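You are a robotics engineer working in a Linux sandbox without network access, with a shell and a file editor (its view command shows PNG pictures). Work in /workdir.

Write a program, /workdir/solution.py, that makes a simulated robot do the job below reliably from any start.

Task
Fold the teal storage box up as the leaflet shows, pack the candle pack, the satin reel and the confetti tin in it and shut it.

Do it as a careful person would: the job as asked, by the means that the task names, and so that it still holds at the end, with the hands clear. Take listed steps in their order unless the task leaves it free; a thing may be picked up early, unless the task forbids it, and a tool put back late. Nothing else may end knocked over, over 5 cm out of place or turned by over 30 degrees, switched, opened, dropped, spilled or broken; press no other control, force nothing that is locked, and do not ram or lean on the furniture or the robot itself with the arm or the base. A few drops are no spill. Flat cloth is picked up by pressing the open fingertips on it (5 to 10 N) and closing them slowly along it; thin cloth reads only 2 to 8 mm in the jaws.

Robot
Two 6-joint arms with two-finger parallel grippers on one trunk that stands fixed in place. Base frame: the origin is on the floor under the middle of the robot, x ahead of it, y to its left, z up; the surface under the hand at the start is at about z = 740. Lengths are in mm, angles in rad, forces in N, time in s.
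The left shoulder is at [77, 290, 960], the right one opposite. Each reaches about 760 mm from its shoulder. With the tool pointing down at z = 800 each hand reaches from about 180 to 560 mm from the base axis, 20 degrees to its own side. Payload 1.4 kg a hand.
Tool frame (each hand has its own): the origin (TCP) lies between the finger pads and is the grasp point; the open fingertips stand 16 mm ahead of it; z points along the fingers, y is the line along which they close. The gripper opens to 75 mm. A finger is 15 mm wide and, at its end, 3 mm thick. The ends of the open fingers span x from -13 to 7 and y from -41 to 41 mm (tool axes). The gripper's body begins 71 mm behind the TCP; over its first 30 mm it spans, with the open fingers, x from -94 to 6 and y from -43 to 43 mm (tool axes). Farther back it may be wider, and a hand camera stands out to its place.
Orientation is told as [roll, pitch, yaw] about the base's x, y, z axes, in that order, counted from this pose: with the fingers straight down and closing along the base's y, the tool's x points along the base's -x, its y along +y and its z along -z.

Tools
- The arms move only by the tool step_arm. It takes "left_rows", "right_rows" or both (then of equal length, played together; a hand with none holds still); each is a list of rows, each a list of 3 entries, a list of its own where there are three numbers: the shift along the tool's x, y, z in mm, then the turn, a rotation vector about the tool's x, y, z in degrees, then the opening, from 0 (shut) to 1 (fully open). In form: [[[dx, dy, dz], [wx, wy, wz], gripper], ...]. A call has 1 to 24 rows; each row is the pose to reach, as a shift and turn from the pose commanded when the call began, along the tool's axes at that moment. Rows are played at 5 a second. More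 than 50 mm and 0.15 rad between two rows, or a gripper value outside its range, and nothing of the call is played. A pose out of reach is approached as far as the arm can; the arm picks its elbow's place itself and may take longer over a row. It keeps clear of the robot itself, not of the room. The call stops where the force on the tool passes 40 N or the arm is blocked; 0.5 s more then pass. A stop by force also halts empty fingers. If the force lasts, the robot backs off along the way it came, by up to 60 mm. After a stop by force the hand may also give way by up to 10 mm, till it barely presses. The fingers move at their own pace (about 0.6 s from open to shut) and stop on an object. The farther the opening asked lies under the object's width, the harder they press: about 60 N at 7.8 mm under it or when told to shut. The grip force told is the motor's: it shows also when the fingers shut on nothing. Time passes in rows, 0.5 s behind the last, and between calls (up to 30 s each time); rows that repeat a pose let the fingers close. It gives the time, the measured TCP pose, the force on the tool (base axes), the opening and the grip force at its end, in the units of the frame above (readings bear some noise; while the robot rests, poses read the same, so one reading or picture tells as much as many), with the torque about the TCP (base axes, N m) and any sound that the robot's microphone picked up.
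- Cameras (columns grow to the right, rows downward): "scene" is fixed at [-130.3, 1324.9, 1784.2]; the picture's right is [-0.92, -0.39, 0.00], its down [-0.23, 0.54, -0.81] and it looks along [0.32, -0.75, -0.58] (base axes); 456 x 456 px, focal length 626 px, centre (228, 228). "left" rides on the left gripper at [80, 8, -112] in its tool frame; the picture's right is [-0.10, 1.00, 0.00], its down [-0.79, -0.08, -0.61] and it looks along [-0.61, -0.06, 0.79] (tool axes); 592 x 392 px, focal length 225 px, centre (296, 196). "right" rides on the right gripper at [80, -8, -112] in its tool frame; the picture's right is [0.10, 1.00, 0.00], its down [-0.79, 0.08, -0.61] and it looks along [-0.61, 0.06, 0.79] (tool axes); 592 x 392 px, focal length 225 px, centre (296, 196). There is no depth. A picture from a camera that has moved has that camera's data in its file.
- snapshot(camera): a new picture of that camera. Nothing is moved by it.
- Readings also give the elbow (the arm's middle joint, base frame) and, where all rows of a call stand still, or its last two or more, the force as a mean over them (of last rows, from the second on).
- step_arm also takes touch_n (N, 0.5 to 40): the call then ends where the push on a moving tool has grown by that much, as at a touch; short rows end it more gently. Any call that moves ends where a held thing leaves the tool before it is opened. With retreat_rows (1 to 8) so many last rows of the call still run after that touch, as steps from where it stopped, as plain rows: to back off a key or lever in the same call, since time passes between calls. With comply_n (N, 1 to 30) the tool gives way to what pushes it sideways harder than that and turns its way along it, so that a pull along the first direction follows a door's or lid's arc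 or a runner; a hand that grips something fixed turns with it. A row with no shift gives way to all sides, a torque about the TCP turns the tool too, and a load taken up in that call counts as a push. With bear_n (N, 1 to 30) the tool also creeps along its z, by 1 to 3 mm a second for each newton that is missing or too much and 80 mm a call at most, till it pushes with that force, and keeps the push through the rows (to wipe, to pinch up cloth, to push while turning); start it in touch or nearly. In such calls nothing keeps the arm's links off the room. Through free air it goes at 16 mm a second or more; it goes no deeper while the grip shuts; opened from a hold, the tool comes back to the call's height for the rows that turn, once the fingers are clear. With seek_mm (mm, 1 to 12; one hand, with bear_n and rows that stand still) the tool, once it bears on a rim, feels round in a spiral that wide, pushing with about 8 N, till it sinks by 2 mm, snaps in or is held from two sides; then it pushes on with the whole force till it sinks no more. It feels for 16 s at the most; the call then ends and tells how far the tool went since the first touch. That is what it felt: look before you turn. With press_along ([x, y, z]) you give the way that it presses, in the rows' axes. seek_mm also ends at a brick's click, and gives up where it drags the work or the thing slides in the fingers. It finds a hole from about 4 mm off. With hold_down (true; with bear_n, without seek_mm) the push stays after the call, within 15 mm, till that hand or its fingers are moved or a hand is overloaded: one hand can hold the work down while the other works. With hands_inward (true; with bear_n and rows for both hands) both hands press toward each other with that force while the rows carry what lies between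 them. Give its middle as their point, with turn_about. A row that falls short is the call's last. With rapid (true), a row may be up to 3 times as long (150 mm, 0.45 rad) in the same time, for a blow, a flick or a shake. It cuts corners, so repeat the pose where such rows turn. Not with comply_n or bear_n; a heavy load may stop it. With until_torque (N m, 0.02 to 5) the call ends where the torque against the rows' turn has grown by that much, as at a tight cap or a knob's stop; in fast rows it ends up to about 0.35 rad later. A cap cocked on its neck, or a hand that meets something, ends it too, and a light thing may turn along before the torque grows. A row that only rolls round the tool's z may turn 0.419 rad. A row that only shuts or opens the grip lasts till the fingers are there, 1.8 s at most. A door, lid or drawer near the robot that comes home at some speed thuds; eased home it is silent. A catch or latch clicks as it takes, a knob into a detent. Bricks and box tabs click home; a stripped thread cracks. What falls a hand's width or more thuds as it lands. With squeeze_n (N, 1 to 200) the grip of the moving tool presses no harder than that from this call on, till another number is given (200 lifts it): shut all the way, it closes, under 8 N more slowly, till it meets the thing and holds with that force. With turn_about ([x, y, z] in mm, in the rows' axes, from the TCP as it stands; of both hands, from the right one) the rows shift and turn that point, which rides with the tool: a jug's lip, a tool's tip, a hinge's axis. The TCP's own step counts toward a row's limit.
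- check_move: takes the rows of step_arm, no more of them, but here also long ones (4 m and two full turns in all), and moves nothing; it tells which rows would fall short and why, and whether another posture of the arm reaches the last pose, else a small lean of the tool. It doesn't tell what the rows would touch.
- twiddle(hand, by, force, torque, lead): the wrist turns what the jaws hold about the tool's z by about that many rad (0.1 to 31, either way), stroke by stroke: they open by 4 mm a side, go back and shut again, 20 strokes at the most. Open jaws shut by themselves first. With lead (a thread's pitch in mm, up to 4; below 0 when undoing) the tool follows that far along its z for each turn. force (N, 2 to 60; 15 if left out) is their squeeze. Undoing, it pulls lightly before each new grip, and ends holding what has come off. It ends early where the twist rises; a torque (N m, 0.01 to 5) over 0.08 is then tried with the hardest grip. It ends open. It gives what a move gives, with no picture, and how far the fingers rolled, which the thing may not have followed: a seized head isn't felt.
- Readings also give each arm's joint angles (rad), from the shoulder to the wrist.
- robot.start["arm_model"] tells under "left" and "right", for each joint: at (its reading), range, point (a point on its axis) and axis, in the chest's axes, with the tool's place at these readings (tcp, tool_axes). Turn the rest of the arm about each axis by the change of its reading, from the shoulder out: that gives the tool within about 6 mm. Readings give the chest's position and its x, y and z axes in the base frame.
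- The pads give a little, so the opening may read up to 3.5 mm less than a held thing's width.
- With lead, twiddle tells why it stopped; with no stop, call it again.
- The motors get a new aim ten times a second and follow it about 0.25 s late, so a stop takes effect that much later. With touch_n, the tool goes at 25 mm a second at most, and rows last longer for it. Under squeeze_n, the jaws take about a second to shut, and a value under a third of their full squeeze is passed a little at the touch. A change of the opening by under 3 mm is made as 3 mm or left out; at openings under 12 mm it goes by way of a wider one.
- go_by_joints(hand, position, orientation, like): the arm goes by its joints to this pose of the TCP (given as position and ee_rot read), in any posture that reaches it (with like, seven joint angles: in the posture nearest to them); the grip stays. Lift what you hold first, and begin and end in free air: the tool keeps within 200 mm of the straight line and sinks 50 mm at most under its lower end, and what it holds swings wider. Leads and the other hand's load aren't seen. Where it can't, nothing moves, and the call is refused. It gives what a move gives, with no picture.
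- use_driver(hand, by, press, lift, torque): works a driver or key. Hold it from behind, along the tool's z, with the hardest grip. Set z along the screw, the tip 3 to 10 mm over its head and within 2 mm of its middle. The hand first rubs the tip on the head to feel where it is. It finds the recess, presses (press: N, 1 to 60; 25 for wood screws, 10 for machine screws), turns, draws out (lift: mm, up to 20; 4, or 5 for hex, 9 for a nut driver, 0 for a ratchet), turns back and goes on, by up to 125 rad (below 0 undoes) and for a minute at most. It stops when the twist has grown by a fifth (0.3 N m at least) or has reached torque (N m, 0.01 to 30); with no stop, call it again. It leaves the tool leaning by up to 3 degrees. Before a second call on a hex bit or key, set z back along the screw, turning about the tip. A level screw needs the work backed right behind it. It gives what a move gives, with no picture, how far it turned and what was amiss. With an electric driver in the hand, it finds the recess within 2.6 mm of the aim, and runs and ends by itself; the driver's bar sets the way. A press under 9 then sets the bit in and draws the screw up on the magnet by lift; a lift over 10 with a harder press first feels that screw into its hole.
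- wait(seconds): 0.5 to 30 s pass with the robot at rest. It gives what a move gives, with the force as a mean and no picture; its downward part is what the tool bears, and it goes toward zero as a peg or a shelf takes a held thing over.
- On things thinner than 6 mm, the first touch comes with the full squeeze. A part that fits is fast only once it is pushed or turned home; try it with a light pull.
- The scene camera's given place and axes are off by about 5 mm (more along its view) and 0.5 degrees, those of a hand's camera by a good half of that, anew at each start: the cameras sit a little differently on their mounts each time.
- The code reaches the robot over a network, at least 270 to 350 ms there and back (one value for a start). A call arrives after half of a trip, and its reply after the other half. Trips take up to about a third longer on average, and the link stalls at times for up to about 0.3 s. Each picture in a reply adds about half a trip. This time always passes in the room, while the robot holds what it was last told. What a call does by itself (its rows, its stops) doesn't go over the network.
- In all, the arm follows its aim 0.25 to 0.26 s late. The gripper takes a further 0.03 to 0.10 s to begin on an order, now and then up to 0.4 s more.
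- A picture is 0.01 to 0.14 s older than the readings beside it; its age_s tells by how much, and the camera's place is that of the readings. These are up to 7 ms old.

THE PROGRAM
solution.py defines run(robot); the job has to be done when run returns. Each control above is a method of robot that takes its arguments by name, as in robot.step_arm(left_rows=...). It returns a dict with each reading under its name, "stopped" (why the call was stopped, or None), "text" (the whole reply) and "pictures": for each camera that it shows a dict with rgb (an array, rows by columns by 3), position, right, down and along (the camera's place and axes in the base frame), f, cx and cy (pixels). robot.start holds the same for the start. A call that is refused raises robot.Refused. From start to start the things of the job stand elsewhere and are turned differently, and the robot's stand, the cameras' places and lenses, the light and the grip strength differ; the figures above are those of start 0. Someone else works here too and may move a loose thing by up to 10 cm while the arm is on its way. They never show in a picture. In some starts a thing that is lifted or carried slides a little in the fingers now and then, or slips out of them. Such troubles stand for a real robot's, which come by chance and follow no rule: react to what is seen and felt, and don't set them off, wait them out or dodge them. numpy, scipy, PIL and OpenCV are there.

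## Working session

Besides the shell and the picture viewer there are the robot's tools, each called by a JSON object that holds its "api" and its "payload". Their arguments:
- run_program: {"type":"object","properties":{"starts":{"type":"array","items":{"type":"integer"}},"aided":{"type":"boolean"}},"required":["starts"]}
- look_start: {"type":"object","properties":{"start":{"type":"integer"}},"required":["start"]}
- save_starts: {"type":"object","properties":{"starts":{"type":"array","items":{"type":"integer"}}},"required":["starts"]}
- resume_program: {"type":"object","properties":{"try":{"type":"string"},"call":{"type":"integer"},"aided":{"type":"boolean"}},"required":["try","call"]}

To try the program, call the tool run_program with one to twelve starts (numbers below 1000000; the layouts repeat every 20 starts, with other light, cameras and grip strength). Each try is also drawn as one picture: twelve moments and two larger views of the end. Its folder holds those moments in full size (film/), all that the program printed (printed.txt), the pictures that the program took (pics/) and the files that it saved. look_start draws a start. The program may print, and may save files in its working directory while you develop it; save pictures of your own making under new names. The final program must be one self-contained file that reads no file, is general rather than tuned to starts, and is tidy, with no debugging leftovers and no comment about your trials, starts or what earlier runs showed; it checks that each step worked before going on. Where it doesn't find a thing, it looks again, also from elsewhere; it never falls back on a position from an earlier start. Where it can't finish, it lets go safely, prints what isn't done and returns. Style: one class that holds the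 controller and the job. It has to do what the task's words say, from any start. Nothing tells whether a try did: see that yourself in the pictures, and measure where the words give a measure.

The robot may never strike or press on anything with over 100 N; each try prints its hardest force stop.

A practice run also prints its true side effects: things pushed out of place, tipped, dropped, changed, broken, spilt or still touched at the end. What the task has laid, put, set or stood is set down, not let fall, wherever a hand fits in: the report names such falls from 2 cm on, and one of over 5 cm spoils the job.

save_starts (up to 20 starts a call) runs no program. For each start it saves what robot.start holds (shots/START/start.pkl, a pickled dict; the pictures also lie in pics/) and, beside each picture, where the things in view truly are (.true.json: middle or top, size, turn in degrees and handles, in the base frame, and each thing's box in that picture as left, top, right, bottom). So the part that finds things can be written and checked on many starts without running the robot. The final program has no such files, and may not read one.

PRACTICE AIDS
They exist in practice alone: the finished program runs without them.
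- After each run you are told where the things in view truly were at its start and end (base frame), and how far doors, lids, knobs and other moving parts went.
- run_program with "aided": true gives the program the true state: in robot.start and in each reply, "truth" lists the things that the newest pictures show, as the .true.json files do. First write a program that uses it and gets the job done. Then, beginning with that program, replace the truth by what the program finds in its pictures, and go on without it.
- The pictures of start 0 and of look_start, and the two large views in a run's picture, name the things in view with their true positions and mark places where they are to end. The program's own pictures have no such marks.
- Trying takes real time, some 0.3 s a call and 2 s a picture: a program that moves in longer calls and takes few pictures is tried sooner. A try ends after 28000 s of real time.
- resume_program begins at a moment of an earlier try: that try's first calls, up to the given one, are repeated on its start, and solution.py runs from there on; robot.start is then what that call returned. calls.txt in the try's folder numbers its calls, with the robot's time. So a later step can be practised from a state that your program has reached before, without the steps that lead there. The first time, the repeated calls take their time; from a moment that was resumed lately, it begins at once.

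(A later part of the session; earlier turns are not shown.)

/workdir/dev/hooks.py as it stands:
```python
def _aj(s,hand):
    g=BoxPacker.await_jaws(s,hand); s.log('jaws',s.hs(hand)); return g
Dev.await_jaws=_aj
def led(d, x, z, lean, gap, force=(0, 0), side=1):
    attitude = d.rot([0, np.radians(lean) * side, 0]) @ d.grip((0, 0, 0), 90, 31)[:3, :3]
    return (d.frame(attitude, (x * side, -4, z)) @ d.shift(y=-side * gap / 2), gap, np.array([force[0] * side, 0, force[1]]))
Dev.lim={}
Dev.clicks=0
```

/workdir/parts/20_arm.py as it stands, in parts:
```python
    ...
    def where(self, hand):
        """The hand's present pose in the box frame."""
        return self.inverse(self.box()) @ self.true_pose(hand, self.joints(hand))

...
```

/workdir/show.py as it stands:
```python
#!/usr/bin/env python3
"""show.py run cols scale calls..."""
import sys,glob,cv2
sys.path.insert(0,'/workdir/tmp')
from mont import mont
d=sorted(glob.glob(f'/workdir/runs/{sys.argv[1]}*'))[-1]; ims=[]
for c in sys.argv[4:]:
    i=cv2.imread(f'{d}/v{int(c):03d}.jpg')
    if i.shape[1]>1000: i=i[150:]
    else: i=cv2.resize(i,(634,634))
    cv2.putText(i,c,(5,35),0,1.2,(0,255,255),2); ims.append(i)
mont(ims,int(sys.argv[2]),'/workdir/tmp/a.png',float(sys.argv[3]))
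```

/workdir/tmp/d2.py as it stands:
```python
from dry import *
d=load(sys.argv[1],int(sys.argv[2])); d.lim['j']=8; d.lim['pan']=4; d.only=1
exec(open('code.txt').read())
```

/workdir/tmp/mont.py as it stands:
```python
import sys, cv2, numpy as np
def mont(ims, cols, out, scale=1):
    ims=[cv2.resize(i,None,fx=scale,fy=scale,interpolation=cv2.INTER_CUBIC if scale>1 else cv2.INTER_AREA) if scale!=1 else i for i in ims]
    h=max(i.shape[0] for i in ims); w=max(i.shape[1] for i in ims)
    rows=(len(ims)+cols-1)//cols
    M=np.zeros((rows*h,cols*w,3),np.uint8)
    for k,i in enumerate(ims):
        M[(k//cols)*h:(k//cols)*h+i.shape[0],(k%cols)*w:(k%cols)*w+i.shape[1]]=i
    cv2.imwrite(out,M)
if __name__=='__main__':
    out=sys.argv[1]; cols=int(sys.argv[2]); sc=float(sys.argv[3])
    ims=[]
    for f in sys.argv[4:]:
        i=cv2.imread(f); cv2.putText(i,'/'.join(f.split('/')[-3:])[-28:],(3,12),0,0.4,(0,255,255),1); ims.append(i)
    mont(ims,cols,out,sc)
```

{"api": "resume_program", "payload": {"try": "052_start0", "call": 185, "aided": true}}

```text
start 0: the program ran to its end; ended at 360 s after 37 calls; force stops 0; side effects: box right roll is still touched; box right inner is still touched; box left side is still touched; box left inner is still touched; picture: runs/053_start0/film.png
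truly, at the start (base frame, mm): teal storage box middle [388.0, 138.0, 741.0], turned -102.0 degrees; candle pack middle [543.0, -152.0, 753.0], turned -80.0 degrees; teal storage box inside top [392.0, 137.0, 743.0], turned -102.0 degrees; satin reel middle [448.0, -162.0, 754.0], turned -93.0 degrees; confetti tin middle [369.0, -172.0, 754.0], turned -73.0 degrees; parts tray middle [463.0, -161.0, 745.0], turned -83.0 degrees; teal storage box front wall middle [303.0, 156.0, 741.0], turned to 0.0 degrees (shut 90.0, open 0.0); teal storage box right inner wall middle [347.0, -49.0, 741.0], turned to 0.0 degrees (shut 90.0, open 0.0); teal storage box right front ear middle [280.0, 44.0, 741.0], turned to -0.0 degrees (shut 90.0, open 0.0); teal storage box right wall top middle [354.0, -17.0, 741.0], turned to 0.0 degrees (shut 90.0, open 0.0); teal storage box right outer wall middle [361.0, 16.0, 741.0], turned to -0.0 degrees (shut 90.0, open 0.0); teal storage box left front ear middle [329.0, 268.0, 741.0], turned to -0.0 degrees (shut 90.0, open 0.0); teal storage box right back ear middle [447.0, 7.0, 741.0], turned to 0.0 degrees (shut 90.0, open 0.0); teal storage box back wall middle [473.0, 119.0, 741.0], turned to -0.0 degrees (shut 90.0, open 0.0); teal storage box left outer wall middle [414.0, 259.0, 741.0], turned to -0.0 degrees (shut 90.0, open 0.0); teal storage box left wall top middle [421.0, 292.0, 741.0], turned to 0.0 degrees (shut 90.0, open 0.0)
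truly, at the end (base frame, mm): teal storage box middle [388.0, 167.0, 742.0], turned -89.0 degrees; candle pack middle [543.0, -152.0, 753.0], turned -80.0 degrees; satin reel middle [448.0, -162.0, 754.0], turned -93.0 degrees; confetti tin middle [369.0, -172.0, 754.0], turned -73.0 degrees; teal storage box left inner wall middle [387.0, 254.0, 773.0], turned to 98.1 degrees (shut 90.0, open 0.0); teal storage box left outer wall middle [387.0, 260.0, 772.0], turned to 90.4 degrees (shut 90.0, open 0.0); teal storage box right inner wall middle [390.0, 20.0, 779.0], turned to 3.7 degrees (shut 90.0, open 0.0); teal storage box left front ear middle [354.0, 257.0, 772.0], turned to 90.0 degrees (shut 90.0, open 0.0); teal storage box right wall top middle [390.0, 13.0, 747.0], turned to 96.2 degrees (shut 90.0, open 0.0); teal storage box left wall top middle [387.0, 256.0, 803.0], turned to 82.3 degrees (shut 90.0, open 0.0); teal storage box right outer wall middle [390.0, 43.0, 742.0], turned to 1.7 degrees (shut 90.0, open 0.0); teal storage box right front ear middle [355.0, 71.0, 772.0], turned to 75.6 degrees (shut 90.0, open 0.0); teal storage box right back ear middle [421.0, 75.0, 770.0], turned to 83.3 degrees (shut 90.0, open 0.0); teal storage box front wall middle [330.0, 167.0, 772.0], turned to 86.5 degrees (shut 90.0, open 0.0); teal storage box left lid wing middle [442.0, 272.0, 858.0], turned to 0.4 degrees (shut 90.0, open 0.0); teal storage box back wall middle [445.0, 168.0, 772.0], turned to 90.5 degrees (shut 90.0, open 0.0)
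truly, parts that move: teal storage box front wall turns from 90 (shut) to 0 (open) degrees: 0 at the start, 0 to 87.5 on the way, 86.5 at the end; teal storage box right inner wall turns from 90 (shut) to 0 (open) degrees: 0 at the start, 0 to 6.8 on the way, 3.7 at the end; teal storage box right front ear turns from 90 (shut) to 0 (open) degrees: -0 at the start, -0 to 90.5 on the way, 75.6 at the end; teal storage box right wall top turns from 90 (shut) to 0 (open) degrees: 0 at the start, 0 to 99.2 on the way, 96.2 at the end; teal storage box right outer wall turns from 90 (shut) to 0 (open) degrees: -0 at the start, -0 to 20.2 on the way, 1.7 at the end; teal storage box left front ear turns from 90 (shut) to 0 (open) degrees: -0 at the start, -0 to 90 on the way, 90 at the end; teal storage box right back ear turns from 90 (shut) to 0 (open) degrees: 0 at the start, 0 to 90.5 on the way, 83.3 at the end; teal storage box back wall turns from 90 (shut) to 0 (open) degrees: -0 at the start, -0 to 90.9 on the way, 90.5 at the end
```

```bash
cd /workdir && ./L 0 | sed 's/ | l \[[^|]*//; s/L[a-z]*=[0-9]* //g'
```

```text
/workdir/runs/053_start0
[189]  box 388,156,741 y-90 t0 F=87 Rbe=83 Rfe=69| r [150.3 -23.1  72.2] off[ 0.1  1.1 -2.6] F[-4  2 -1] g39.8
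[198] under box 388,154,744 y-90 t2 B=90 F=87 Rbe=83 Rfe=69 Ri=6 Ro=13 Rt=7 | r [199.7  -5.4  26.4] off[ 0.8 -2.5 -2.2] F[ 1 -1  2] g0.0
[200] up box 389,162,741 y-89 t0 F=86 Rbe=83 Rfe=71 Ri=1 Ro=20 Rt=51 | r [123.    1.3  56.4] off[ 24.8   5.3 -19.2] F[ 9 -2  2] g69.5
[202] in box 391,170,741 y-88 t0 B=90 F=86 Rbe=83 Rfe=75 Ri=6 Ro=2 Rt=91 | r [126.1   4.6  14.4] off[40.6  8.6 -6.6] F[8 0 2] g23.3
[204] jaws r [136.3   0.2  13.5] off[46.3  4.2 -8.5] F[4 3 0] g2.2
[205] shut box 390,169,742 y-89 t0 B=90 F=86 Rbe=83 Rfe=75 Ri=3 Rt=96 | r [136.3   0.2  13.5] off[46.3  4.2 -8.5] F[4 3 0] g2.2
[207] eased box 389,168,742 y-89 t0 B=90 F=86 Rbe=83 Rfe=75 Ri=4 Ro=2 Rt=94 | r [130.   -0.2  14. ] off[40.   3.8 -8. ] F[4 2 0] g18.3
[209] jaws r [137.1  -1.3  14.3] off[47.1  2.7 -7.7] F[3 3 0] g2.2
[210] shut box 389,168,742 y-89 t0 B=90 F=86 Rbe=83 Rfe=75 Ri=1 Ro=1 Rt=98 | r [137.1  -1.3  14.3] off[47.1  2.7 -7.7] F[3 3 0] g2.2
[212] eased box 389,168,742 y-89 t0 B=90 F=86 Rbe=83 Rfe=75 Ri=4 Ro=1 Rt=94 | r [130.8  -2.3  13.5] off[40.8  1.7 -8.5] F[3 3 0] g18.3
[214] jaws r [137.3  -2.5  13.4] off[47.3  1.5 -8.6] F[5 2 0] g2.2
[215] shut box 389,168,742 y-89 t0 B=90 F=86 Rbe=83 Rfe=75 Rt=99 | r [137.3  -2.5  13.4] off[47.3  1.5 -8.6] F[5 2 0] g2.2
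[217] eased box 388,167,742 y-89 t0 B=90 F=86 Rbe=83 Rfe=75 Ri=3 Ro=1 Rt=95 | r [130.9  -3.2  12.9] off[40.9  0.8 -9.1] F[4 1 0] g18.3
[219] jaws r [137.6  -3.7  13.3] off[47.6  0.3 -8.7] F[4 1 1] g2.2
[220] shut box 389,168,742 y-89 t0 B=90 F=86 Rbe=83 Rfe=75 Ri=1 Ro=1 Rt=98 | r [137.6  -3.7  13.3] off[47.6  0.3 -8.7] F[4 1 1] g2.2
[222] eased box 388,167,742 y-89 t0 B=90 F=86 Rbe=83 Rfe=75 Ri=3 Ro=1 Rt=96 | r [130.8  -3.3  13.2] off[40.8  0.7 -8.8] F[ 4  2 -1] g18.3
[222] end 359.2 cpu 2
```

```bash
cd /workdir && N=30 ./D "d.holding['left']='left back ear'
d.let_go('right',30,20); d.move(120,right=[d.shift(0,-10,55)@d.aimed('right'),d.shift(60,-10,60)@d.aimed('right')]); d.peek('left','right'); d.look('left','right')
d.roll_side('right')" 052 185
```

```text
reshape:move(60, 1, **{hand: [(self l j3 30@0 pl 31 tb 55 pan -1 Lt/fing@2 arm 131
roll_side:move(70, **{hand: [flat @ l r j3 28@1 pl 53 tb 42 pan 1 Ri/fing@4 arm 275
reshape:move(60, 1, **{hand: [(self l j3 31@0 pl 40 tb 57 pan -1 Lt/fing@2 arm 254
roll_side:move(30, 4, **{hand: led(90 r j4 58@0 pl 55 tb 57 pan -1 Rfe/fing@1 arm 47
pause:play({hand: [(self.aim[hand r j4 59@0 pl 57 tb 57 pan -1 Rfe/fing@0 arm 48
roll_side:move(30, 3, **{hand: (self. r j4 59@0 pl 57 tb 57 pan 3 Rfe/fing@0 arm 48
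roll_side:move(30, 4, **{hand: led(90 r j4 59@0 pl 57 tb 57 pan -1 Rfe/fing@1 arm 48
```

{"api": "resume_program", "payload": {"try": "052_start0", "call": 185, "aided": true}}

```text
start 0: the program ran to its end; ended at 359 s after 37 calls; force stops 0; side effects: box left side is still touched; box left inner is still touched; picture: runs/054_start0/film.png
truly, at the start (base frame, mm): teal storage box middle [388.0, 138.0, 741.0], turned -102.0 degrees; candle pack middle [543.0, -152.0, 753.0], turned -80.0 degrees; teal storage box inside top [392.0, 137.0, 743.0], turned -102.0 degrees; satin reel middle [448.0, -162.0, 754.0], turned -93.0 degrees; confetti tin middle [369.0, -172.0, 754.0], turned -73.0 degrees; parts tray middle [463.0, -161.0, 745.0], turned -83.0 degrees; teal storage box front wall middle [303.0, 156.0, 741.0], turned to 0.0 degrees (shut 90.0, open 0.0); teal storage box right inner wall middle [347.0, -49.0, 741.0], turned to 0.0 degrees (shut 90.0, open 0.0); teal storage box right front ear middle [280.0, 44.0, 741.0], turned to -0.0 degrees (shut 90.0, open 0.0); teal storage box right wall top middle [354.0, -17.0, 741.0], turned to 0.0 degrees (shut 90.0, open 0.0); teal storage box right outer wall middle [361.0, 16.0, 741.0], turned to -0.0 degrees (shut 90.0, open 0.0); teal storage box left front ear middle [329.0, 268.0, 741.0], turned to -0.0 degrees (shut 90.0, open 0.0); teal storage box right back ear middle [447.0, 7.0, 741.0], turned to 0.0 degrees (shut 90.0, open 0.0); teal storage box back wall middle [473.0, 119.0, 741.0], turned to -0.0 degrees (shut 90.0, open 0.0); teal storage box left outer wall middle [414.0, 259.0, 741.0], turned to -0.0 degrees (shut 90.0, open 0.0); teal storage box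 left wall top middle [421.0, 292.0, 741.0], turned to 0.0 degrees (shut 90.0, open 0.0)
truly, at the end (base frame, mm): teal storage box middle [389.0, 157.0, 742.0], turned -89.0 degrees; candle pack middle [543.0, -152.0, 753.0], turned -80.0 degrees; satin reel middle [448.0, -162.0, 754.0], turned -93.0 degrees; confetti tin middle [369.0, -172.0, 754.0], turned -73.0 degrees; teal storage box right inner wall middle [390.0, 71.0, 774.0], turned to 101.0 degrees (shut 90.0, open 0.0); teal storage box right outer wall middle [390.0, 64.0, 772.0], turned to 89.6 degrees (shut 90.0, open 0.0); teal storage box left inner wall middle [388.0, 244.0, 773.0], turned to 99.2 degrees (shut 90.0, open 0.0); teal storage box left outer wall middle [388.0, 250.0, 772.0], turned to 90.0 degrees (shut 90.0, open 0.0); teal storage box left front ear middle [355.0, 247.0, 772.0], turned to 89.6 degrees (shut 90.0, open 0.0); teal storage box right front ear middle [357.0, 66.0, 772.0], turned to 89.5 degrees (shut 90.0, open 0.0); teal storage box right wall top middle [390.0, 67.0, 803.0], turned to 78.2 degrees (shut 90.0, open 0.0); teal storage box left wall top middle [388.0, 247.0, 803.0], turned to 81.3 degrees (shut 90.0, open 0.0); teal storage box right back ear middle [422.0, 67.0, 771.0], turned to 89.5 degrees (shut 90.0, open 0.0); teal storage box front wall middle [331.0, 156.0, 772.0], turned to 86.5 degrees (shut 90.0, open 0.0); teal storage box right lid wing middle [447.0, 53.0, 858.0], turned to 0.5 degrees (shut 90.0, open 0.0); teal storage box left lid wing middle [444.0, 262.0, 858.0], turned to 0.4 degrees (shut 90.0, open 0.0)
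truly, parts that move: teal storage box front wall turns from 90 (shut) to 0 (open) degrees: 0 at the start, 0 to 87.5 on the way, 86.5 at the end; teal storage box right inner wall turns from 90 (shut) to 0 (open) degrees: 0 at the start, 0 to 109.7 on the way, 101 at the end; teal storage box right front ear turns from 90 (shut) to 0 (open) degrees: -0 at the start, -0 to 90.4 on the way, 89.5 at the end; teal storage box right wall top turns from 90 (shut) to 0 (open) degrees: 0 at the start, 0 to 98.4 on the way, 78.2 at the end; teal storage box right outer wall turns from 90 (shut) to 0 (open) degrees: -0 at the start, -0 to 90.4 on the way, 89.6 at the end; teal storage box left front ear turns from 90 (shut) to 0 (open) degrees: -0 at the start, -0 to 89.8 on the way, 89.6 at the end; teal storage box right back ear turns from 90 (shut) to 0 (open) degrees: 0 at the start, 0 to 90.4 on the way, 89.5 at the end; teal storage box back wall turns from 90 (shut) to 0 (open) degrees: -0 at the start, -0 to 90.8 on the way, 90.8 at the end
```

```bash
cd /workdir && ./L 0 | sed 's/ | l \[[^|]*//; s/L[a-z]*=[0-9]* //g'
```

```text
/workdir/runs/054_start0
[189]  box 388,156,741 y-90 t0 F=87 Rbe=83 Rfe=86| r [149.9 -19.4  84.1] off[-0.3 -0.3 -0.7] F[-5  3 -2] g30.1
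[198] under box 388,153,744 y-90 t2 B=90 F=87 Rbe=83 Rfe=86 Ri=7 Ro=14 Rt=7 | r [198.6  -6.2  27.4] off[-0.2 -2.3 -1.3] F[ 2 -1  2] g0.0
[200] up box 389,157,742 y-89 t0 F=87 Rbe=90 Rfe=90 Ri=10 Ro=90 Rt=12 | r [105.1  -5.2  70.7] off[ 6.9 -1.2 -4.8] F[ 6 -3  2] g68.4
[202] in box 390,160,742 y-89 t0 F=87 Rbe=89 Rfe=89 Ri=61 Ro=89 Rt=98 | r [79.5 -4.1 28.7] off[-6.  -0.1  7.7] F[ 7 -4  5] g22.7
[204] jaws r [87.2 -2.2 30. ] off[-2.8  1.8  8. ] F[-2  0  2] g8.6
[205] shut box 390,159,742 y-89 t0 F=86 Rbe=89 Rfe=89 Ri=108 Ro=89 Rt=71 | r [87.2 -2.2 30. ] off[-2.8  1.8  8. ] F[-2  0  2] g8.6
[207] eased box 390,159,742 y-89 t0 F=87 Rbe=89 Rfe=89 Ri=109 Ro=89 Rt=69 | r [87.9 -2.7 29. ] off[-2.1  1.3  7. ] F[-1  1  1] g18.5
[209] jaws r [88.1 -2.9 28.9] off[-2.   1.1  6.9] F[-1  1  2] g8.6
[210] shut box 390,158,742 y-89 t0 F=86 Rbe=89 Rfe=89 Ri=109 Ro=90 Rt=70 | r [88.1 -2.9 28.9] off[-2.   1.1  6.9] F[-1  1  2] g8.6
[212] eased box 390,158,742 y-89 t0 F=86 Rbe=89 Rfe=89 Ri=101 Ro=89 Rt=70 | r [87.8 -2.7 28.8] off[-2.2  1.3  6.8] F[ 0 -1  1] g18.7
[214] jaws r [89.4 -3.7 28.7] off[-0.6  0.4  6.7] F[0 0 1] g8.8
[215] shut box 389,157,742 y-89 t0 F=86 Rbe=89 Rfe=89 Ri=102 Ro=89 Rt=77 | r [89.4 -3.7 28.7] off[-0.6  0.4  6.7] F[0 0 1] g8.8
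[217] eased box 389,157,742 y-89 t0 F=86 Rbe=89 Rfe=89 Ri=101 Ro=89 Rt=77 | r [89.2 -3.6 28.7] off[-0.8  0.4  6.7] F[-1  1  1] g18.7
[219] jaws r [89.7 -3.1 28.6] off[-0.3  0.9  6.6] F[ 0 -1  0] g8.8
[220] shut box 389,157,742 y-89 t0 F=86 Rbe=89 Rfe=89 Ri=101 Ro=89 Rt=78 | r [89.7 -3.1 28.6] off[-0.3  0.9  6.6] F[ 0 -1  0] g8.8
[222] eased box 389,157,742 y-89 t0 F=86 Rbe=89 Rfe=89 Ri=101 Ro=89 Rt=78 | r [88.8 -2.6 28.8] off[-1.2  1.4  6.8] F[0 0 0] g17.8
[222] end 358.1 cpu 2
```

```bash
cd /workdir && N=30 ./D "at=lambda x,y,z: d.grip((x,y,z),90,31)
d.move(80,right=[(at(90,-15,75),20),(at(88,0,75),0)]); d.settle('right')
d.move(25,2,right=[at(88,0,66),(at(88,0,66),0,np.array([0,0,-8.0]))]); d.peek('right',tag='pressed')
d.move(60,right=[at(88,0,76),(at(90,-15,76),24)]); d.peek('right',tag='off')
d.move(60,3,right=[at(90,-4,25),(at(90,-4,25),0)]); d.peek('right',tag='pinch')
d.let_go('right',30); d.peek('right',tag='off')
" 054 222
```

```text
<module>: r j4 52@0 pl 54 tb 60 pan -1 Rfe/fing@3 arm 48
```

{"api": "resume_program", "payload": {"try": "054_start0", "call": 222, "aided": true}}

```text
start 0: the program ran to its end; ended at 376 s after 12 calls; force stops 0; side effects: box left side is still touched; box left inner is still touched; picture: runs/055_start0/film.png
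truly, at the start (base frame, mm): teal storage box middle [388.0, 138.0, 741.0], turned -102.0 degrees; candle pack middle [543.0, -152.0, 753.0], turned -80.0 degrees; teal storage box inside top [392.0, 137.0, 743.0], turned -102.0 degrees; satin reel middle [448.0, -162.0, 754.0], turned -93.0 degrees; confetti tin middle [369.0, -172.0, 754.0], turned -73.0 degrees; parts tray middle [463.0, -161.0, 745.0], turned -83.0 degrees; teal storage box front wall middle [303.0, 156.0, 741.0], turned to 0.0 degrees (shut 90.0, open 0.0); teal storage box right inner wall middle [347.0, -49.0, 741.0], turned to 0.0 degrees (shut 90.0, open 0.0); teal storage box right front ear middle [280.0, 44.0, 741.0], turned to -0.0 degrees (shut 90.0, open 0.0); teal storage box right wall top middle [354.0, -17.0, 741.0], turned to 0.0 degrees (shut 90.0, open 0.0); teal storage box right outer wall middle [361.0, 16.0, 741.0], turned to -0.0 degrees (shut 90.0, open 0.0); teal storage box left front ear middle [329.0, 268.0, 741.0], turned to -0.0 degrees (shut 90.0, open 0.0); teal storage box right back ear middle [447.0, 7.0, 741.0], turned to 0.0 degrees (shut 90.0, open 0.0); teal storage box back wall middle [473.0, 119.0, 741.0], turned to -0.0 degrees (shut 90.0, open 0.0); teal storage box left outer wall middle [414.0, 259.0, 741.0], turned to -0.0 degrees (shut 90.0, open 0.0); teal storage box left wall top middle [421.0, 292.0, 741.0], turned to 0.0 degrees (shut 90.0, open 0.0)
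truly, at the end (base frame, mm): teal storage box middle [392.0, 159.0, 741.0], turned -87.0 degrees; candle pack middle [543.0, -152.0, 753.0], turned -80.0 degrees; satin reel middle [448.0, -162.0, 754.0], turned -93.0 degrees; confetti tin middle [369.0, -172.0, 754.0], turned -73.0 degrees; teal storage box left inner wall middle [388.0, 246.0, 773.0], turned to 99.4 degrees (shut 90.0, open 0.0); teal storage box left outer wall middle [388.0, 253.0, 772.0], turned to 90.2 degrees (shut 90.0, open 0.0); teal storage box left front ear middle [355.0, 248.0, 772.0], turned to 89.7 degrees (shut 90.0, open 0.0); teal storage box left wall top middle [388.0, 249.0, 803.0], turned to 81.0 degrees (shut 90.0, open 0.0); teal storage box right inner wall middle [397.0, 59.0, 804.0], turned to 65.6 degrees (shut 90.0, open 0.0); teal storage box right front ear middle [364.0, 67.0, 772.0], turned to 86.4 degrees (shut 90.0, open 0.0); teal storage box right wall top middle [399.0, 29.0, 793.0], turned to 47.2 degrees (shut 90.0, open 0.0); teal storage box front wall middle [334.0, 157.0, 772.0], turned to 86.9 degrees (shut 90.0, open 0.0); teal storage box right outer wall middle [398.0, 47.0, 766.0], turned to 51.8 degrees (shut 90.0, open 0.0); teal storage box right lid wing middle [454.0, 58.0, 858.0], turned to 0.5 degrees (shut 90.0, open 0.0); teal storage box left lid wing middle [444.0, 267.0, 858.0], turned to 0.4 degrees (shut 90.0, open 0.0); teal storage box right back ear middle [428.0, 70.0, 771.0], turned to 86.6 degrees (shut 90.0, open 0.0)
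truly, parts that move: teal storage box front wall turns from 90 (shut) to 0 (open) degrees: 0 at the start, 0 to 87.5 on the way, 86.9 at the end; teal storage box right inner wall turns from 90 (shut) to 0 (open) degrees: 0 at the start, 0 to 111.3 on the way, 65.6 at the end; teal storage box right front ear turns from 90 (shut) to 0 (open) degrees: -0 at the start, -0 to 103.3 on the way, 86.4 at the end; teal storage box right wall top turns from 90 (shut) to 0 (open) degrees: 0 at the start, 0 to 98.4 on the way, 47.2 at the end; teal storage box right outer wall turns from 90 (shut) to 0 (open) degrees: -0 at the start, -0 to 90.4 on the way, 51.8 at the end; teal storage box left front ear turns from 90 (shut) to 0 (open) degrees: -0 at the start, -0 to 89.8 on the way, 89.7 at the end; teal storage box right back ear turns from 90 (shut) to 0 (open) degrees: 0 at the start, 0 to 95.4 on the way, 86.6 at the end; teal storage box back wall turns from 90 (shut) to 0 (open) degrees: -0 at the start, -0 to 90.8 on the way, 90.8 at the end
```

```bash
cd /workdir && ./L 0 | sed 's/ | l \[[^|]*//; s/L[a-z]*=[0-9]* //g'
```

```text
/workdir/runs/055_start0
[228] pressed box 391,156,741 y-88 t0 F=86 Rbe=90 Rfe=90 Ri=110 Ro=90 Rt=69 | r [ 91.2 -10.1  66.2] off[  3.2 -10.1   0.2] F[ 1 -2 12] g6.2
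[230] off box 391,156,741 y-88 t0 F=86 Rbe=86 Rfe=86 Ri=64 Ro=51 Rt=52 | r [ 91.3 -15.4  74.5] off[ 1.3 -0.4 -1.5] F[-4  2 -1] g24.2
[232] pinch box 392,159,742 y-87 t0 F=86 Rbe=95 Rfe=103 Ri=79 Ro=56 Rt=40 | r [73.3 -8.3 67.6] off[-16.7  -4.3  42.6] F[ 4 -7 15] g0.0
[234] off box 392,159,741 y-87 t0 F=86 Rbe=86 Rfe=86 Ri=65 Ro=51 Rt=47 | r [ 75.9 -30.6 102.2] off[-0.2  1.6 -3.5] F[-6  3 -1] g30.4
[234] end 375.1 cpu 1
```

```bash
cd /workdir && cp runs/054_start0/v222.jpg runs/055_start0/ && cp runs/054_start0/v202.jpg runs/055_start0/ && ./show.py 055 2 0.6 202 222 228 230
```

```text
(no output)
```

View /workdir/tmp/a.png

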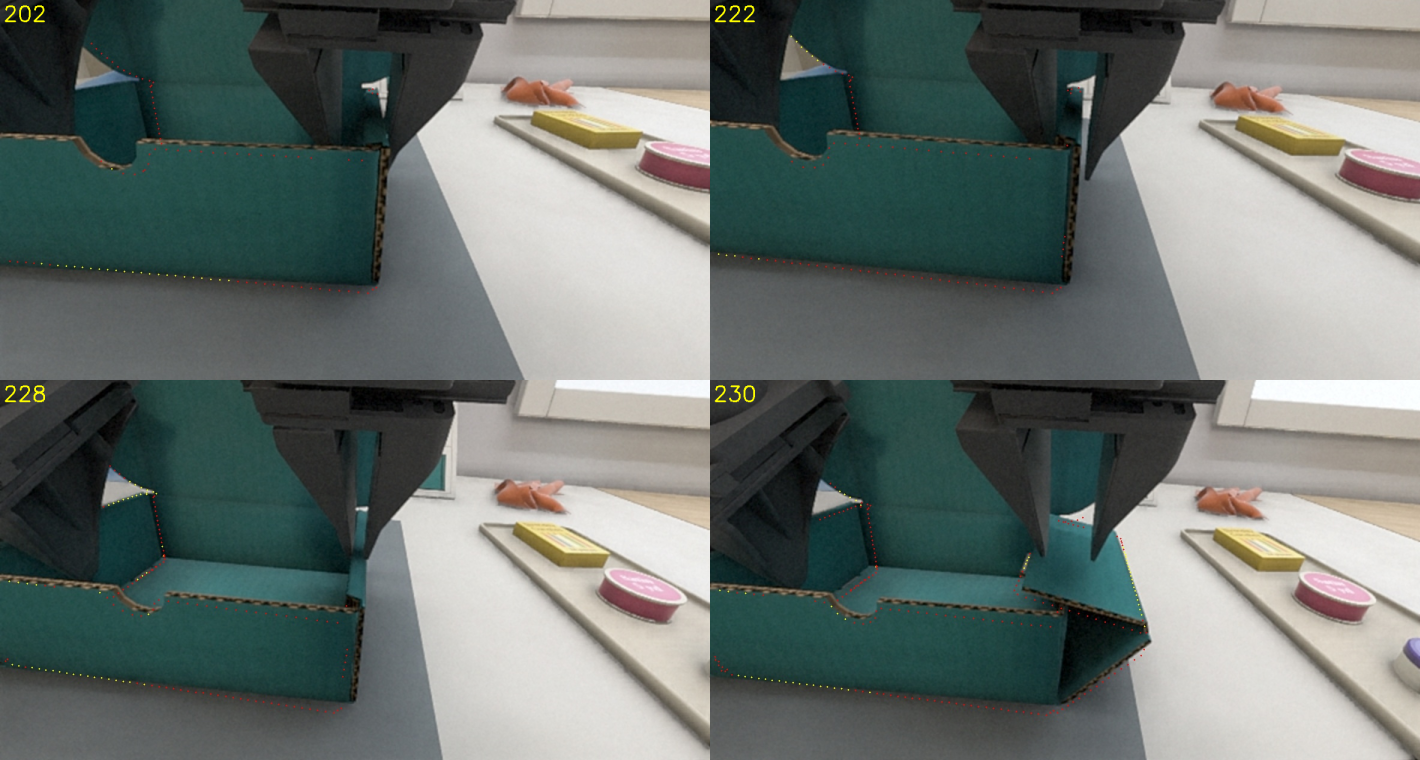

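```bash
cd /workdir && N=30 ./D "d.move(40,right=led(d,76,22,-13,26,(0,-2))); d.peek('right',tag='tilted')
d.move(40,4,{'squeeze_n':14},right=(led(d,85,22,-13,17)[0],0,np.array([0,0,-2.0]))); d.await_jaws('right'); d.peek('right',tag='shut')
d.move(40,3,{'squeeze_n':6},right=(led(d,85,18,-13,17)[0],0,np.array([0,0,-12.0]))); d.peek('right',tag='down')
d.move(40,3,{'squeeze_n':200},right=led(d,90,22,0,0)); d.peek('right',tag='pinch')
d.let_go('right',30); d.peek('right',tag='off')
" 054 202
```

```text
Traceback (most recent call last):
  File "/workdir/tmp/d2.py", line 3, in <module>
    exec(open('code.txt').read())
    ~~~~^^^^^^^^^^^^^^^^^^^^^^^^^
  File "<string>", line 1, in <module>
NameError: name 'led' is not defined. Did you mean: 'len'?
```

{"api": "resume_program", "payload": {"try": "054_start0", "call": 202, "aided": true}}

```text
start 0: the program ran to its end; ended at 346 s after 11 calls; force stops 0; side effects: box right side is still touched; box right inner is still touched; box left side is still touched; box left inner is still touched; picture: runs/056_start0/film.png
truly, at the start (base frame, mm): teal storage box middle [388.0, 138.0, 741.0], turned -102.0 degrees; candle pack middle [543.0, -152.0, 753.0], turned -80.0 degrees; teal storage box inside top [392.0, 137.0, 743.0], turned -102.0 degrees; satin reel middle [448.0, -162.0, 754.0], turned -93.0 degrees; confetti tin middle [369.0, -172.0, 754.0], turned -73.0 degrees; parts tray middle [463.0, -161.0, 745.0], turned -83.0 degrees; teal storage box front wall middle [303.0, 156.0, 741.0], turned to 0.0 degrees (shut 90.0, open 0.0); teal storage box right inner wall middle [347.0, -49.0, 741.0], turned to 0.0 degrees (shut 90.0, open 0.0); teal storage box right front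 ear middle [280.0, 44.0, 741.0], turned to -0.0 degrees (shut 90.0, open 0.0); teal storage box right wall top middle [354.0, -17.0, 741.0], turned to 0.0 degrees (shut 90.0, open 0.0); teal storage box right outer wall middle [361.0, 16.0, 741.0], turned to -0.0 degrees (shut 90.0, open 0.0); teal storage box left front ear middle [329.0, 268.0, 741.0], turned to -0.0 degrees (shut 90.0, open 0.0); teal storage box right back ear middle [447.0, 7.0, 741.0], turned to 0.0 degrees (shut 90.0, open 0.0); teal storage box back wall middle [473.0, 119.0, 741.0], turned to -0.0 degrees (shut 90.0, open 0.0); teal storage box left outer wall middle [414.0, 259.0, 741.0], turned to -0.0 degrees (shut 90.0, open 0.0); teal storage box left wall top middle [421.0, 292.0, 741.0], turned to 0.0 degrees (shut 90.0, open 0.0)
truly, at the end (base frame, mm): teal storage box middle [389.0, 159.0, 742.0], turned -89.0 degrees; candle pack middle [543.0, -152.0, 753.0], turned -80.0 degrees; satin reel middle [448.0, -162.0, 754.0], turned -93.0 degrees; confetti tin middle [369.0, -172.0, 754.0], turned -73.0 degrees; teal storage box left inner wall middle [388.0, 246.0, 773.0], turned to 99.0 degrees (shut 90.0, open 0.0); teal storage box left outer wall middle [388.0, 252.0, 772.0], turned to 90.0 degrees (shut 90.0, open 0.0); teal storage box left front ear middle [355.0, 248.0, 772.0], turned to 89.6 degrees (shut 90.0, open 0.0); teal storage box left wall top middle [388.0, 249.0, 803.0], turned to 81.4 degrees (shut 90.0, open 0.0); teal storage box right wall top middle [391.0, 57.0, 804.0], turned to 56.9 degrees (shut 90.0, open 0.0); teal storage box right inner wall middle [390.0, 87.0, 795.0], turned to 65.2 degrees (shut 90.0, open 0.0); teal storage box right front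 ear middle [358.0, 68.0, 772.0], turned to 88.3 degrees (shut 90.0, open 0.0); teal storage box right outer wall middle [391.0, 60.0, 772.0], turned to 79.6 degrees (shut 90.0, open 0.0); teal storage box right back ear middle [422.0, 69.0, 771.0], turned to 88.8 degrees (shut 90.0, open 0.0); teal storage box right lid wing middle [447.0, 55.0, 858.0], turned to 0.5 degrees (shut 90.0, open 0.0); teal storage box front wall middle [331.0, 158.0, 772.0], turned to 87.6 degrees (shut 90.0, open 0.0); teal storage box left lid wing middle [444.0, 264.0, 858.0], turned to 0.4 degrees (shut 90.0, open 0.0)
truly, parts that move: teal storage box front wall turns from 90 (shut) to 0 (open) degrees: 0 at the start, 0 to 87.6 on the way, 87.6 at the end; teal storage box right inner wall turns from 90 (shut) to 0 (open) degrees: 0 at the start, 0 to 112.6 on the way, 65.2 at the end; teal storage box right front ear turns from 90 (shut) to 0 (open) degrees: -0 at the start, -0 to 93.5 on the way, 88.3 at the end; teal storage box right wall top turns from 90 (shut) to 0 (open) degrees: 0 at the start, 0 to 98.4 on the way, 56.9 at the end; teal storage box right outer wall turns from 90 (shut) to 0 (open) degrees: -0 at the start, -0 to 90.5 on the way, 79.6 at the end; teal storage box left front ear turns from 90 (shut) to 0 (open) degrees: -0 at the start, -0 to 89.9 on the way, 89.6 at the end; teal storage box right back ear turns from 90 (shut) to 0 (open) degrees: 0 at the start, 0 to 93.3 on the way, 88.8 at the end; teal storage box back wall turns from 90 (shut) to 0 (open) degrees: -0 at the start, -0 to 90.8 on the way, 90.8 at the end
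```

```bash
cd /workdir && ./L 0 | sed 's/ | l \[[^|]*//; s/L[a-z]*=[0-9]* //g'
```

```text
/workdir/runs/056_start0
[204] tilted box 390,160,742 y-89 t1 F=87 Rbe=91 Rfe=92 Ri=66 Ro=90 Rt=93 | r [81.2 -4.1 29.8] off[-7.5 -0.1  4.8] F[10 -4  4] g28.6
[206] jaws r [82.4 -2.7 29.6] off[-10.9   1.3   5.7] F[-2  1  3] g27.7
[207] shut box 390,160,742 y-89 t0 F=87 Rbe=93 Rfe=93 Ri=72 Ro=90 Rt=89 | r [82.4 -2.7 29.6] off[-10.9   1.3   5.7] F[-2  1  3] g27.7
[209] down box 390,160,742 y-89 t0 F=87 Rbe=92 Rfe=92 Ri=75 Ro=90 Rt=87 | r [82.9 -5.  25.4] off[-10.4  -1.    5.4] F[-1  0 16] g27.9
[211] pinch box 389,160,741 y-89 t0 F=87 Rbe=89 Rfe=89 Ri=112 Ro=90 Rt=67 | r [86.6 -2.1 27. ] off[-3.4  1.9  5. ] F[-5  2  1] g8.4
[213] off box 389,159,742 y-89 t0 F=87 Rbe=88 Rfe=88 Ri=65 Ro=79 Rt=56 | r [ 87.4 -21.6  63.9] off[ 0.1  4.1 -1.4] F[-3  3  0] g30.4
[213] end 345.8 cpu 1
```

```bash
cd /workdir && sed -i "s/^exec(open('code.txt').read())/Dev=type('X',(),{}); exec(open('..\/dev\/hooks.py').read()); exec(open('code.txt').read())/" tmp/d2.py && cat >> dev/hooks.py <<'EOF'
def tilt(d,h):
    w=d.where(h); return 'tilt %.1f yaw %.1f'%(np.degrees(np.arcsin(w[2,1])),np.degrees(np.arcsin(w[1,1])))
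EOF
N=30 ./D "d.log(tilt(d,'right'))
d.move(40,4,right=(led(d,91,22,-10,0)[0],0,np.array([0,0,-6.0]))); d.await_jaws('right'); d.peek('right',tag='shut'+tilt(d,'right'))
d.move(40,3,{'squeeze_n':8},right=(led(d,91,20,-10,0)[0],0,np.array([0,0,-8.0]))); d.peek('right',tag='light'+tilt(d,'right'))
d.move(40,3,{'squeeze_n':200},right=(led(d,91,20,-10,0)[0],0,np.array([0,0,-8.0]))); d.peek('right',tag='pinch'+tilt(d,'right'))
d.let_go('right',30); d.peek('right',tag='off')
" 054 202
```

```text
<module>: r j4 43@1 pl 50 tb 54 pan -1 Ro/fing@1 arm 20
pause:play({hand: [(self.aim[hand r j4 43@0 pl 50 tb 54 pan -1 Ro/fing@0 arm 20
<module>: r j4 43@0 pl 46 tb 52 pan -1 Ro/fing@0 arm 21
let_go:move(80, **{hand: [(pose, g r j4 37@2 pl 39 tb 50 pan 4 Ro/fing@0 arm 12
```

{"api": "resume_program", "payload": {"try": "054_start0", "call": 202, "aided": true}}

```text
start 0: the program ran to its end; ended at 345 s after 10 calls; force stops 0; side effects: box left side is still touched; box left inner is still touched; picture: runs/057_start0/film.png
truly, at the start (base frame, mm): teal storage box middle [388.0, 138.0, 741.0], turned -102.0 degrees; candle pack middle [543.0, -152.0, 753.0], turned -80.0 degrees; teal storage box inside top [392.0, 137.0, 743.0], turned -102.0 degrees; satin reel middle [448.0, -162.0, 754.0], turned -93.0 degrees; confetti tin middle [369.0, -172.0, 754.0], turned -73.0 degrees; parts tray middle [463.0, -161.0, 745.0], turned -83.0 degrees; teal storage box front wall middle [303.0, 156.0, 741.0], turned to 0.0 degrees (shut 90.0, open 0.0); teal storage box right inner wall middle [347.0, -49.0, 741.0], turned to 0.0 degrees (shut 90.0, open 0.0); teal storage box right front ear middle [280.0, 44.0, 741.0], turned to -0.0 degrees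 (shut 90.0, open 0.0); teal storage box right wall top middle [354.0, -17.0, 741.0], turned to 0.0 degrees (shut 90.0, open 0.0); teal storage box right outer wall middle [361.0, 16.0, 741.0], turned to -0.0 degrees (shut 90.0, open 0.0); teal storage box left front ear middle [329.0, 268.0, 741.0], turned to -0.0 degrees (shut 90.0, open 0.0); teal storage box right back ear middle [447.0, 7.0, 741.0], turned to 0.0 degrees (shut 90.0, open 0.0); teal storage box back wall middle [473.0, 119.0, 741.0], turned to -0.0 degrees (shut 90.0, open 0.0); teal storage box left outer wall middle [414.0, 259.0, 741.0], turned to -0.0 degrees (shut 90.0, open 0.0); teal storage box left wall top middle [421.0, 292.0, 741.0], turned to 0.0 degrees (shut 90.0, open 0.0)
truly, at the end (base frame, mm): teal storage box middle [391.0, 163.0, 742.0], turned -89.0 degrees; candle pack middle [543.0, -152.0, 753.0], turned -80.0 degrees; satin reel middle [448.0, -162.0, 754.0], turned -93.0 degrees; confetti tin middle [369.0, -172.0, 754.0], turned -73.0 degrees; teal storage box left inner wall middle [389.0, 250.0, 773.0], turned to 99.1 degrees (shut 90.0, open 0.0); teal storage box left outer wall middle [388.0, 256.0, 772.0], turned to 90.3 degrees (shut 90.0, open 0.0); teal storage box left front ear middle [356.0, 252.0, 772.0], turned to 89.8 degrees (shut 90.0, open 0.0); teal storage box left wall top middle [388.0, 253.0, 803.0], turned to 81.3 degrees (shut 90.0, open 0.0); teal storage box right wall top middle [393.0, 73.0, 803.0], turned to 77.0 degrees (shut 90.0, open 0.0); teal storage box right inner wall middle [393.0, 77.0, 774.0], turned to 102.1 degrees (shut 90.0, open 0.0); teal storage box right outer wall middle [393.0, 70.0, 772.0], turned to 89.7 degrees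 (shut 90.0, open 0.0); teal storage box front wall middle [333.0, 162.0, 772.0], turned to 87.4 degrees (shut 90.0, open 0.0); teal storage box right lid wing middle [449.0, 60.0, 858.0], turned to 0.5 degrees (shut 90.0, open 0.0); teal storage box left lid wing middle [444.0, 269.0, 858.0], turned to 0.4 degrees (shut 90.0, open 0.0); teal storage box back wall middle [447.0, 165.0, 772.0], turned to 90.1 degrees (shut 90.0, open 0.0); teal storage box lid middle [447.0, 165.0, 857.0], turned to 0.3 degrees (shut 90.0, open 0.0)
truly, parts that move: teal storage box front wall turns from 90 (shut) to 0 (open) degrees: 0 at the start, 0 to 87.5 on the way, 87.4 at the end; teal storage box right inner wall turns from 90 (shut) to 0 (open) degrees: 0 at the start, 0 to 108.8 on the way, 102.1 at the end; teal storage box right front ear turns from 90 (shut) to 0 (open) degrees: -0 at the start, -0 to 93.9 on the way, 89.5 at the end; teal storage box right wall top turns from 90 (shut) to 0 (open) degrees: 0 at the start, 0 to 98.4 on the way, 77 at the end; teal storage box right outer wall turns from 90 (shut) to 0 (open) degrees: -0 at the start, -0 to 90.6 on the way, 89.7 at the end; teal storage box left front ear turns from 90 (shut) to 0 (open) degrees: -0 at the start, -0 to 89.9 on the way, 89.8 at the end; teal storage box right back ear turns from 90 (shut) to 0 (open) degrees: 0 at the start, 0 to 0 on the way, 0 at the end; teal storage box back wall turns from 90 (shut) to 0 (open) degrees: -0 at the start, -0 to 90.1 on the way, 90.1 at the end
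```

```bash
cd /workdir && ./L 0 | sed 's/ | l \[[^|]*//; s/L[a-z]*=[0-9]* //g'
```

```text
/workdir/runs/057_start0
[202] tilt 1.7 yaw -0.0
[205] jaws r [76.1 -3.  33. ] off[-14.9   1.   11. ] F[12 -5  9] g20.9
[206] shuttilt -4.3 yaw 0.8 box 391,164,744 y-88 t1 B=90 F=87 Rfe=93 Ri=75 Ro=90 Rt=87 | r [76.1 -3.  33. ] off[-14.9   1.   11. ] F[12 -5  9] g20.9
[208] lighttilt -6.0 yaw 0.1 box 391,165,741 y-88 t0 B=90 F=87 Rfe=93 Ri=80 Ro=90 Rt=84 | r [77.4 -3.2 28.8] off[-13.6   0.8   8.8] F[ 5 -2 12] g22.9
[210] pinchtilt -7.2 yaw 0.2 box 391,165,741 y-88 t0 B=90 F=87 Rfe=90 Ri=108 Ro=90 Rt=71 | r [82.4 -3.5 28.7] off[-8.6  0.5  8.7] F[ 8 -3 13] g11.4
[212] off box 391,164,742 y-89 t0 B=90 F=87 Ri=102 Ro=89 Rt=77 | r [ 79.2 -28.7  62.6] off[ 1.7 -2.3 -4.6] F[-3  1 -2] g30.4
[212] end 344.6 cpu 1
```

```bash
cd /workdir && N=30 ./D "d.move(30,4,right=led(d,90,21,0,0)); d.await_jaws('right'); d.peek('left','right',tag='shut'+tilt(d,'right'))
w=d.where('right')
d.move(40,3,{'squeeze_n':8},right=(w,0)); d.peek('right',tag='light'+tilt(d,'right'))
for a in (6,12):
    d.move(30,2,right=(d.about([0,-np.radians(a),0],w[:3,3]+(0,0,18))@w,0,np.array([2,0,-4.0]))); d.peek('right',tag='tilt'+tilt(d,'right'))
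d.move(40,3,{'squeeze_n':200},right=(w,0)); d.peek('right',tag='pinch'+tilt(d,'right'))
" 054 202
```

```text
<module>: r j4 58@0 pl 57 tb 56 pan -1 Ro/fing@0 arm 47
pause:play({hand: [(self.aim[hand r j4 59@0 pl 59 tb 56 pan -1 Rfe/fing@0 arm 49
<module>: r j4 59@0 pl 59 tb 56 pan -1 Rfe/fing@0 arm 49
<module>: r j4 47@1 pl 51 tb 55 pan -1 Ri/fing@0 arm 32
<module>: r j4 38@1 pl 52 tb 53 pan -1 Ri/fing@0 arm 18
<module>: r j4 44@0 pl 54 tb 54 pan -1 Ro/fing@1 arm 25
```

{"api": "resume_program", "payload": {"try": "054_start0", "call": 202, "aided": true}}

```text
start 0: the program ran to its end; ended at 347 s after 12 calls; force stops 0; side effects: box right side is still touched; box right inner is still touched; box left side is still touched; box left inner is still touched; picture: runs/058_start0/film.png
truly, at the start (base frame, mm): teal storage box middle [388.0, 138.0, 741.0], turned -102.0 degrees; candle pack middle [543.0, -152.0, 753.0], turned -80.0 degrees; teal storage box inside top [392.0, 137.0, 743.0], turned -102.0 degrees; satin reel middle [448.0, -162.0, 754.0], turned -93.0 degrees; confetti tin middle [369.0, -172.0, 754.0], turned -73.0 degrees; parts tray middle [463.0, -161.0, 745.0], turned -83.0 degrees; teal storage box front wall middle [303.0, 156.0, 741.0], turned to 0.0 degrees (shut 90.0, open 0.0); teal storage box right inner wall middle [347.0, -49.0, 741.0], turned to 0.0 degrees (shut 90.0, open 0.0); teal storage box right front ear middle [280.0, 44.0, 741.0], turned to -0.0 degrees (shut 90.0, open 0.0); teal storage box right wall top middle [354.0, -17.0, 741.0], turned to 0.0 degrees (shut 90.0, open 0.0); teal storage box right outer wall middle [361.0, 16.0, 741.0], turned to -0.0 degrees (shut 90.0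, open 0.0); teal storage box left front ear middle [329.0, 268.0, 741.0], turned to -0.0 degrees (shut 90.0, open 0.0); teal storage box right back ear middle [447.0, 7.0, 741.0], turned to 0.0 degrees (shut 90.0, open 0.0); teal storage box back wall middle [473.0, 119.0, 741.0], turned to -0.0 degrees (shut 90.0, open 0.0); teal storage box left outer wall middle [414.0, 259.0, 741.0], turned to -0.0 degrees (shut 90.0, open 0.0); teal storage box left wall top middle [421.0, 292.0, 741.0], turned to 0.0 degrees (shut 90.0, open 0.0)
truly, at the end (base frame, mm): teal storage box middle [390.0, 159.0, 741.0], turned -89.0 degrees; candle pack middle [543.0, -152.0, 753.0], turned -80.0 degrees; satin reel middle [448.0, -162.0, 754.0], turned -93.0 degrees; confetti tin middle [369.0, -172.0, 754.0], turned -73.0 degrees; teal storage box right inner wall middle [391.0, 72.0, 776.0], turned to 117.0 degrees (shut 90.0, open 0.0); teal storage box left inner wall middle [388.0, 246.0, 773.0], turned to 99.0 degrees (shut 90.0, open 0.0); teal storage box right outer wall middle [391.0, 66.0, 772.0], turned to 90.3 degrees (shut 90.0, open 0.0); teal storage box left outer wall middle [388.0, 252.0, 772.0], turned to 90.0 degrees (shut 90.0, open 0.0); teal storage box left front ear middle [355.0, 248.0, 772.0], turned to 89.6 degrees (shut 90.0, open 0.0); teal storage box right front ear middle [358.0, 68.0, 772.0], turned to 89.8 degrees (shut 90.0, open 0.0); teal storage box right wall top middle [391.0, 69.0, 804.0], turned to 62.8 degrees (shut 90.0, open 0.0); teal storage box left wall top middle [388.0, 249.0, 803.0], turned to 81.5 degrees (shut 90.0, open 0.0); teal storage box front wall middle [332.0, 158.0, 772.0], turned to 87.1 degrees (shut 90.0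, open 0.0); teal storage box right lid wing middle [447.0, 55.0, 858.0], turned to 0.5 degrees (shut 90.0, open 0.0); teal storage box left lid wing middle [444.0, 264.0, 858.0], turned to 0.4 degrees (shut 90.0, open 0.0); teal storage box back wall middle [446.0, 160.0, 772.0], turned to 90.1 degrees (shut 90.0, open 0.0)
truly, parts that move: teal storage box front wall turns from 90 (shut) to 0 (open) degrees: 0 at the start, 0 to 87.5 on the way, 87.1 at the end; teal storage box right inner wall turns from 90 (shut) to 0 (open) degrees: 0 at the start, 0 to 117 on the way, 117 at the end; teal storage box right front ear turns from 90 (shut) to 0 (open) degrees: -0 at the start, -0 to 90 on the way, 89.8 at the end; teal storage box right wall top turns from 90 (shut) to 0 (open) degrees: 0 at the start, 0 to 98.4 on the way, 62.8 at the end; teal storage box right outer wall turns from 90 (shut) to 0 (open) degrees: -0 at the start, -0 to 90.4 on the way, 90.3 at the end; teal storage box left front ear turns from 90 (shut) to 0 (open) degrees: -0 at the start, -0 to 89.8 on the way, 89.6 at the end; teal storage box right back ear turns from 90 (shut) to 0 (open) degrees: 0 at the start, 0 to 0 on the way, 0 at the end; teal storage box back wall turns from 90 (shut) to 0 (open) degrees: -0 at the start, -0 to 90.1 on the way, 90.1 at the end
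```

```bash
cd /workdir && ./L 0 | sed 's/ | l \[[^|]*//; s/L[a-z]*=[0-9]* //g'
```

```text
/workdir/runs/058_start0
[204] jaws r [86.7 -2.3 29.8] off[-3.3  1.7  8.8] F[-1  0  2] g8.6
[206] shuttilt 0.8 yaw -1.1 box 390,160,742 y-89 t0 B=90 F=86 Rfe=89 Ri=109 Ro=89 Rt=71| r [86.7 -2.3 29.8] off[-3.3  1.7  8.8] F[-1  0  2] g8.6
[208] lighttilt 0.7 yaw -1.2 box 390,160,742 y-89 t0 B=90 F=86 Rfe=89 Ri=109 Ro=89 Rt=71 | r [87.  -2.1 30. ] off[0.3 0.2 0.3] F[-3  2 -1] g9.0
[210] tilttilt -4.5 yaw -0.8 box 390,158,742 y-89 t0 B=90 F=86 Rfe=90 Ri=103 Ro=90 Rt=76 | r [89.9 -3.6 29. ] off[ 1.4 -1.3 -0.8] F[ 3 -2  4] g10.3
[211] !! ['heard: click, click']
[212] tilttilt -10.1 yaw -0.4 box 390,158,742 y-89 t0 B=90 F=87 Rfe=90 Ri=100 Ro=90 Rt=79 | r [91.5 -4.4 29. ] off[ 1.1 -2.1 -1.1] F[ 4 -3  4] g13.9
[214] pinchtilt 0.3 yaw -1.0 box 390,159,741 y-89 t0 B=90 F=87 Rfe=89 Ri=117 Ro=90 Rt=62 | r [87.5 -3.2 29.8] off[ 0.8 -0.9  0.1] F[-5  2  1] g8.4
[214] end 346.4 cpu 1
```

```bash
cd /workdir && N=30 ./D "at=lambda x,y,z: d.grip((x,y,z),90,31)
d.move(30,3,right=(d.aimed('right'),0,np.array([3,0,-10.0]))); d.peek('right',tag='more')
w=d.where('right')
d.move(60,3,{'squeeze_n':200},right=(w,30)); d.peek('right',tag='open')
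d.move(100,1,right=at(87,-15,88)); d.disturb(3); d.look('left','right')
d.move(60,3,right=(at(88,0,76),0)); d.settle('right')
d.move(25,2,right=[at(88,0,67),(at(88,0,67),0,np.array([0,0,-8.0]))]); d.peek('right',tag='pressed')
d.move(60,right=at(88,0,85)); d.peek('right',tag='off')
" 058 212
```

```text
<module>: r j4 37@1 pl 44 tb 62 pan 1 Rt/fing@0 arm 14
<module>: r j4 39@0 pl 53 tb 59 pan 2 Rt/fing@0 arm 12
```

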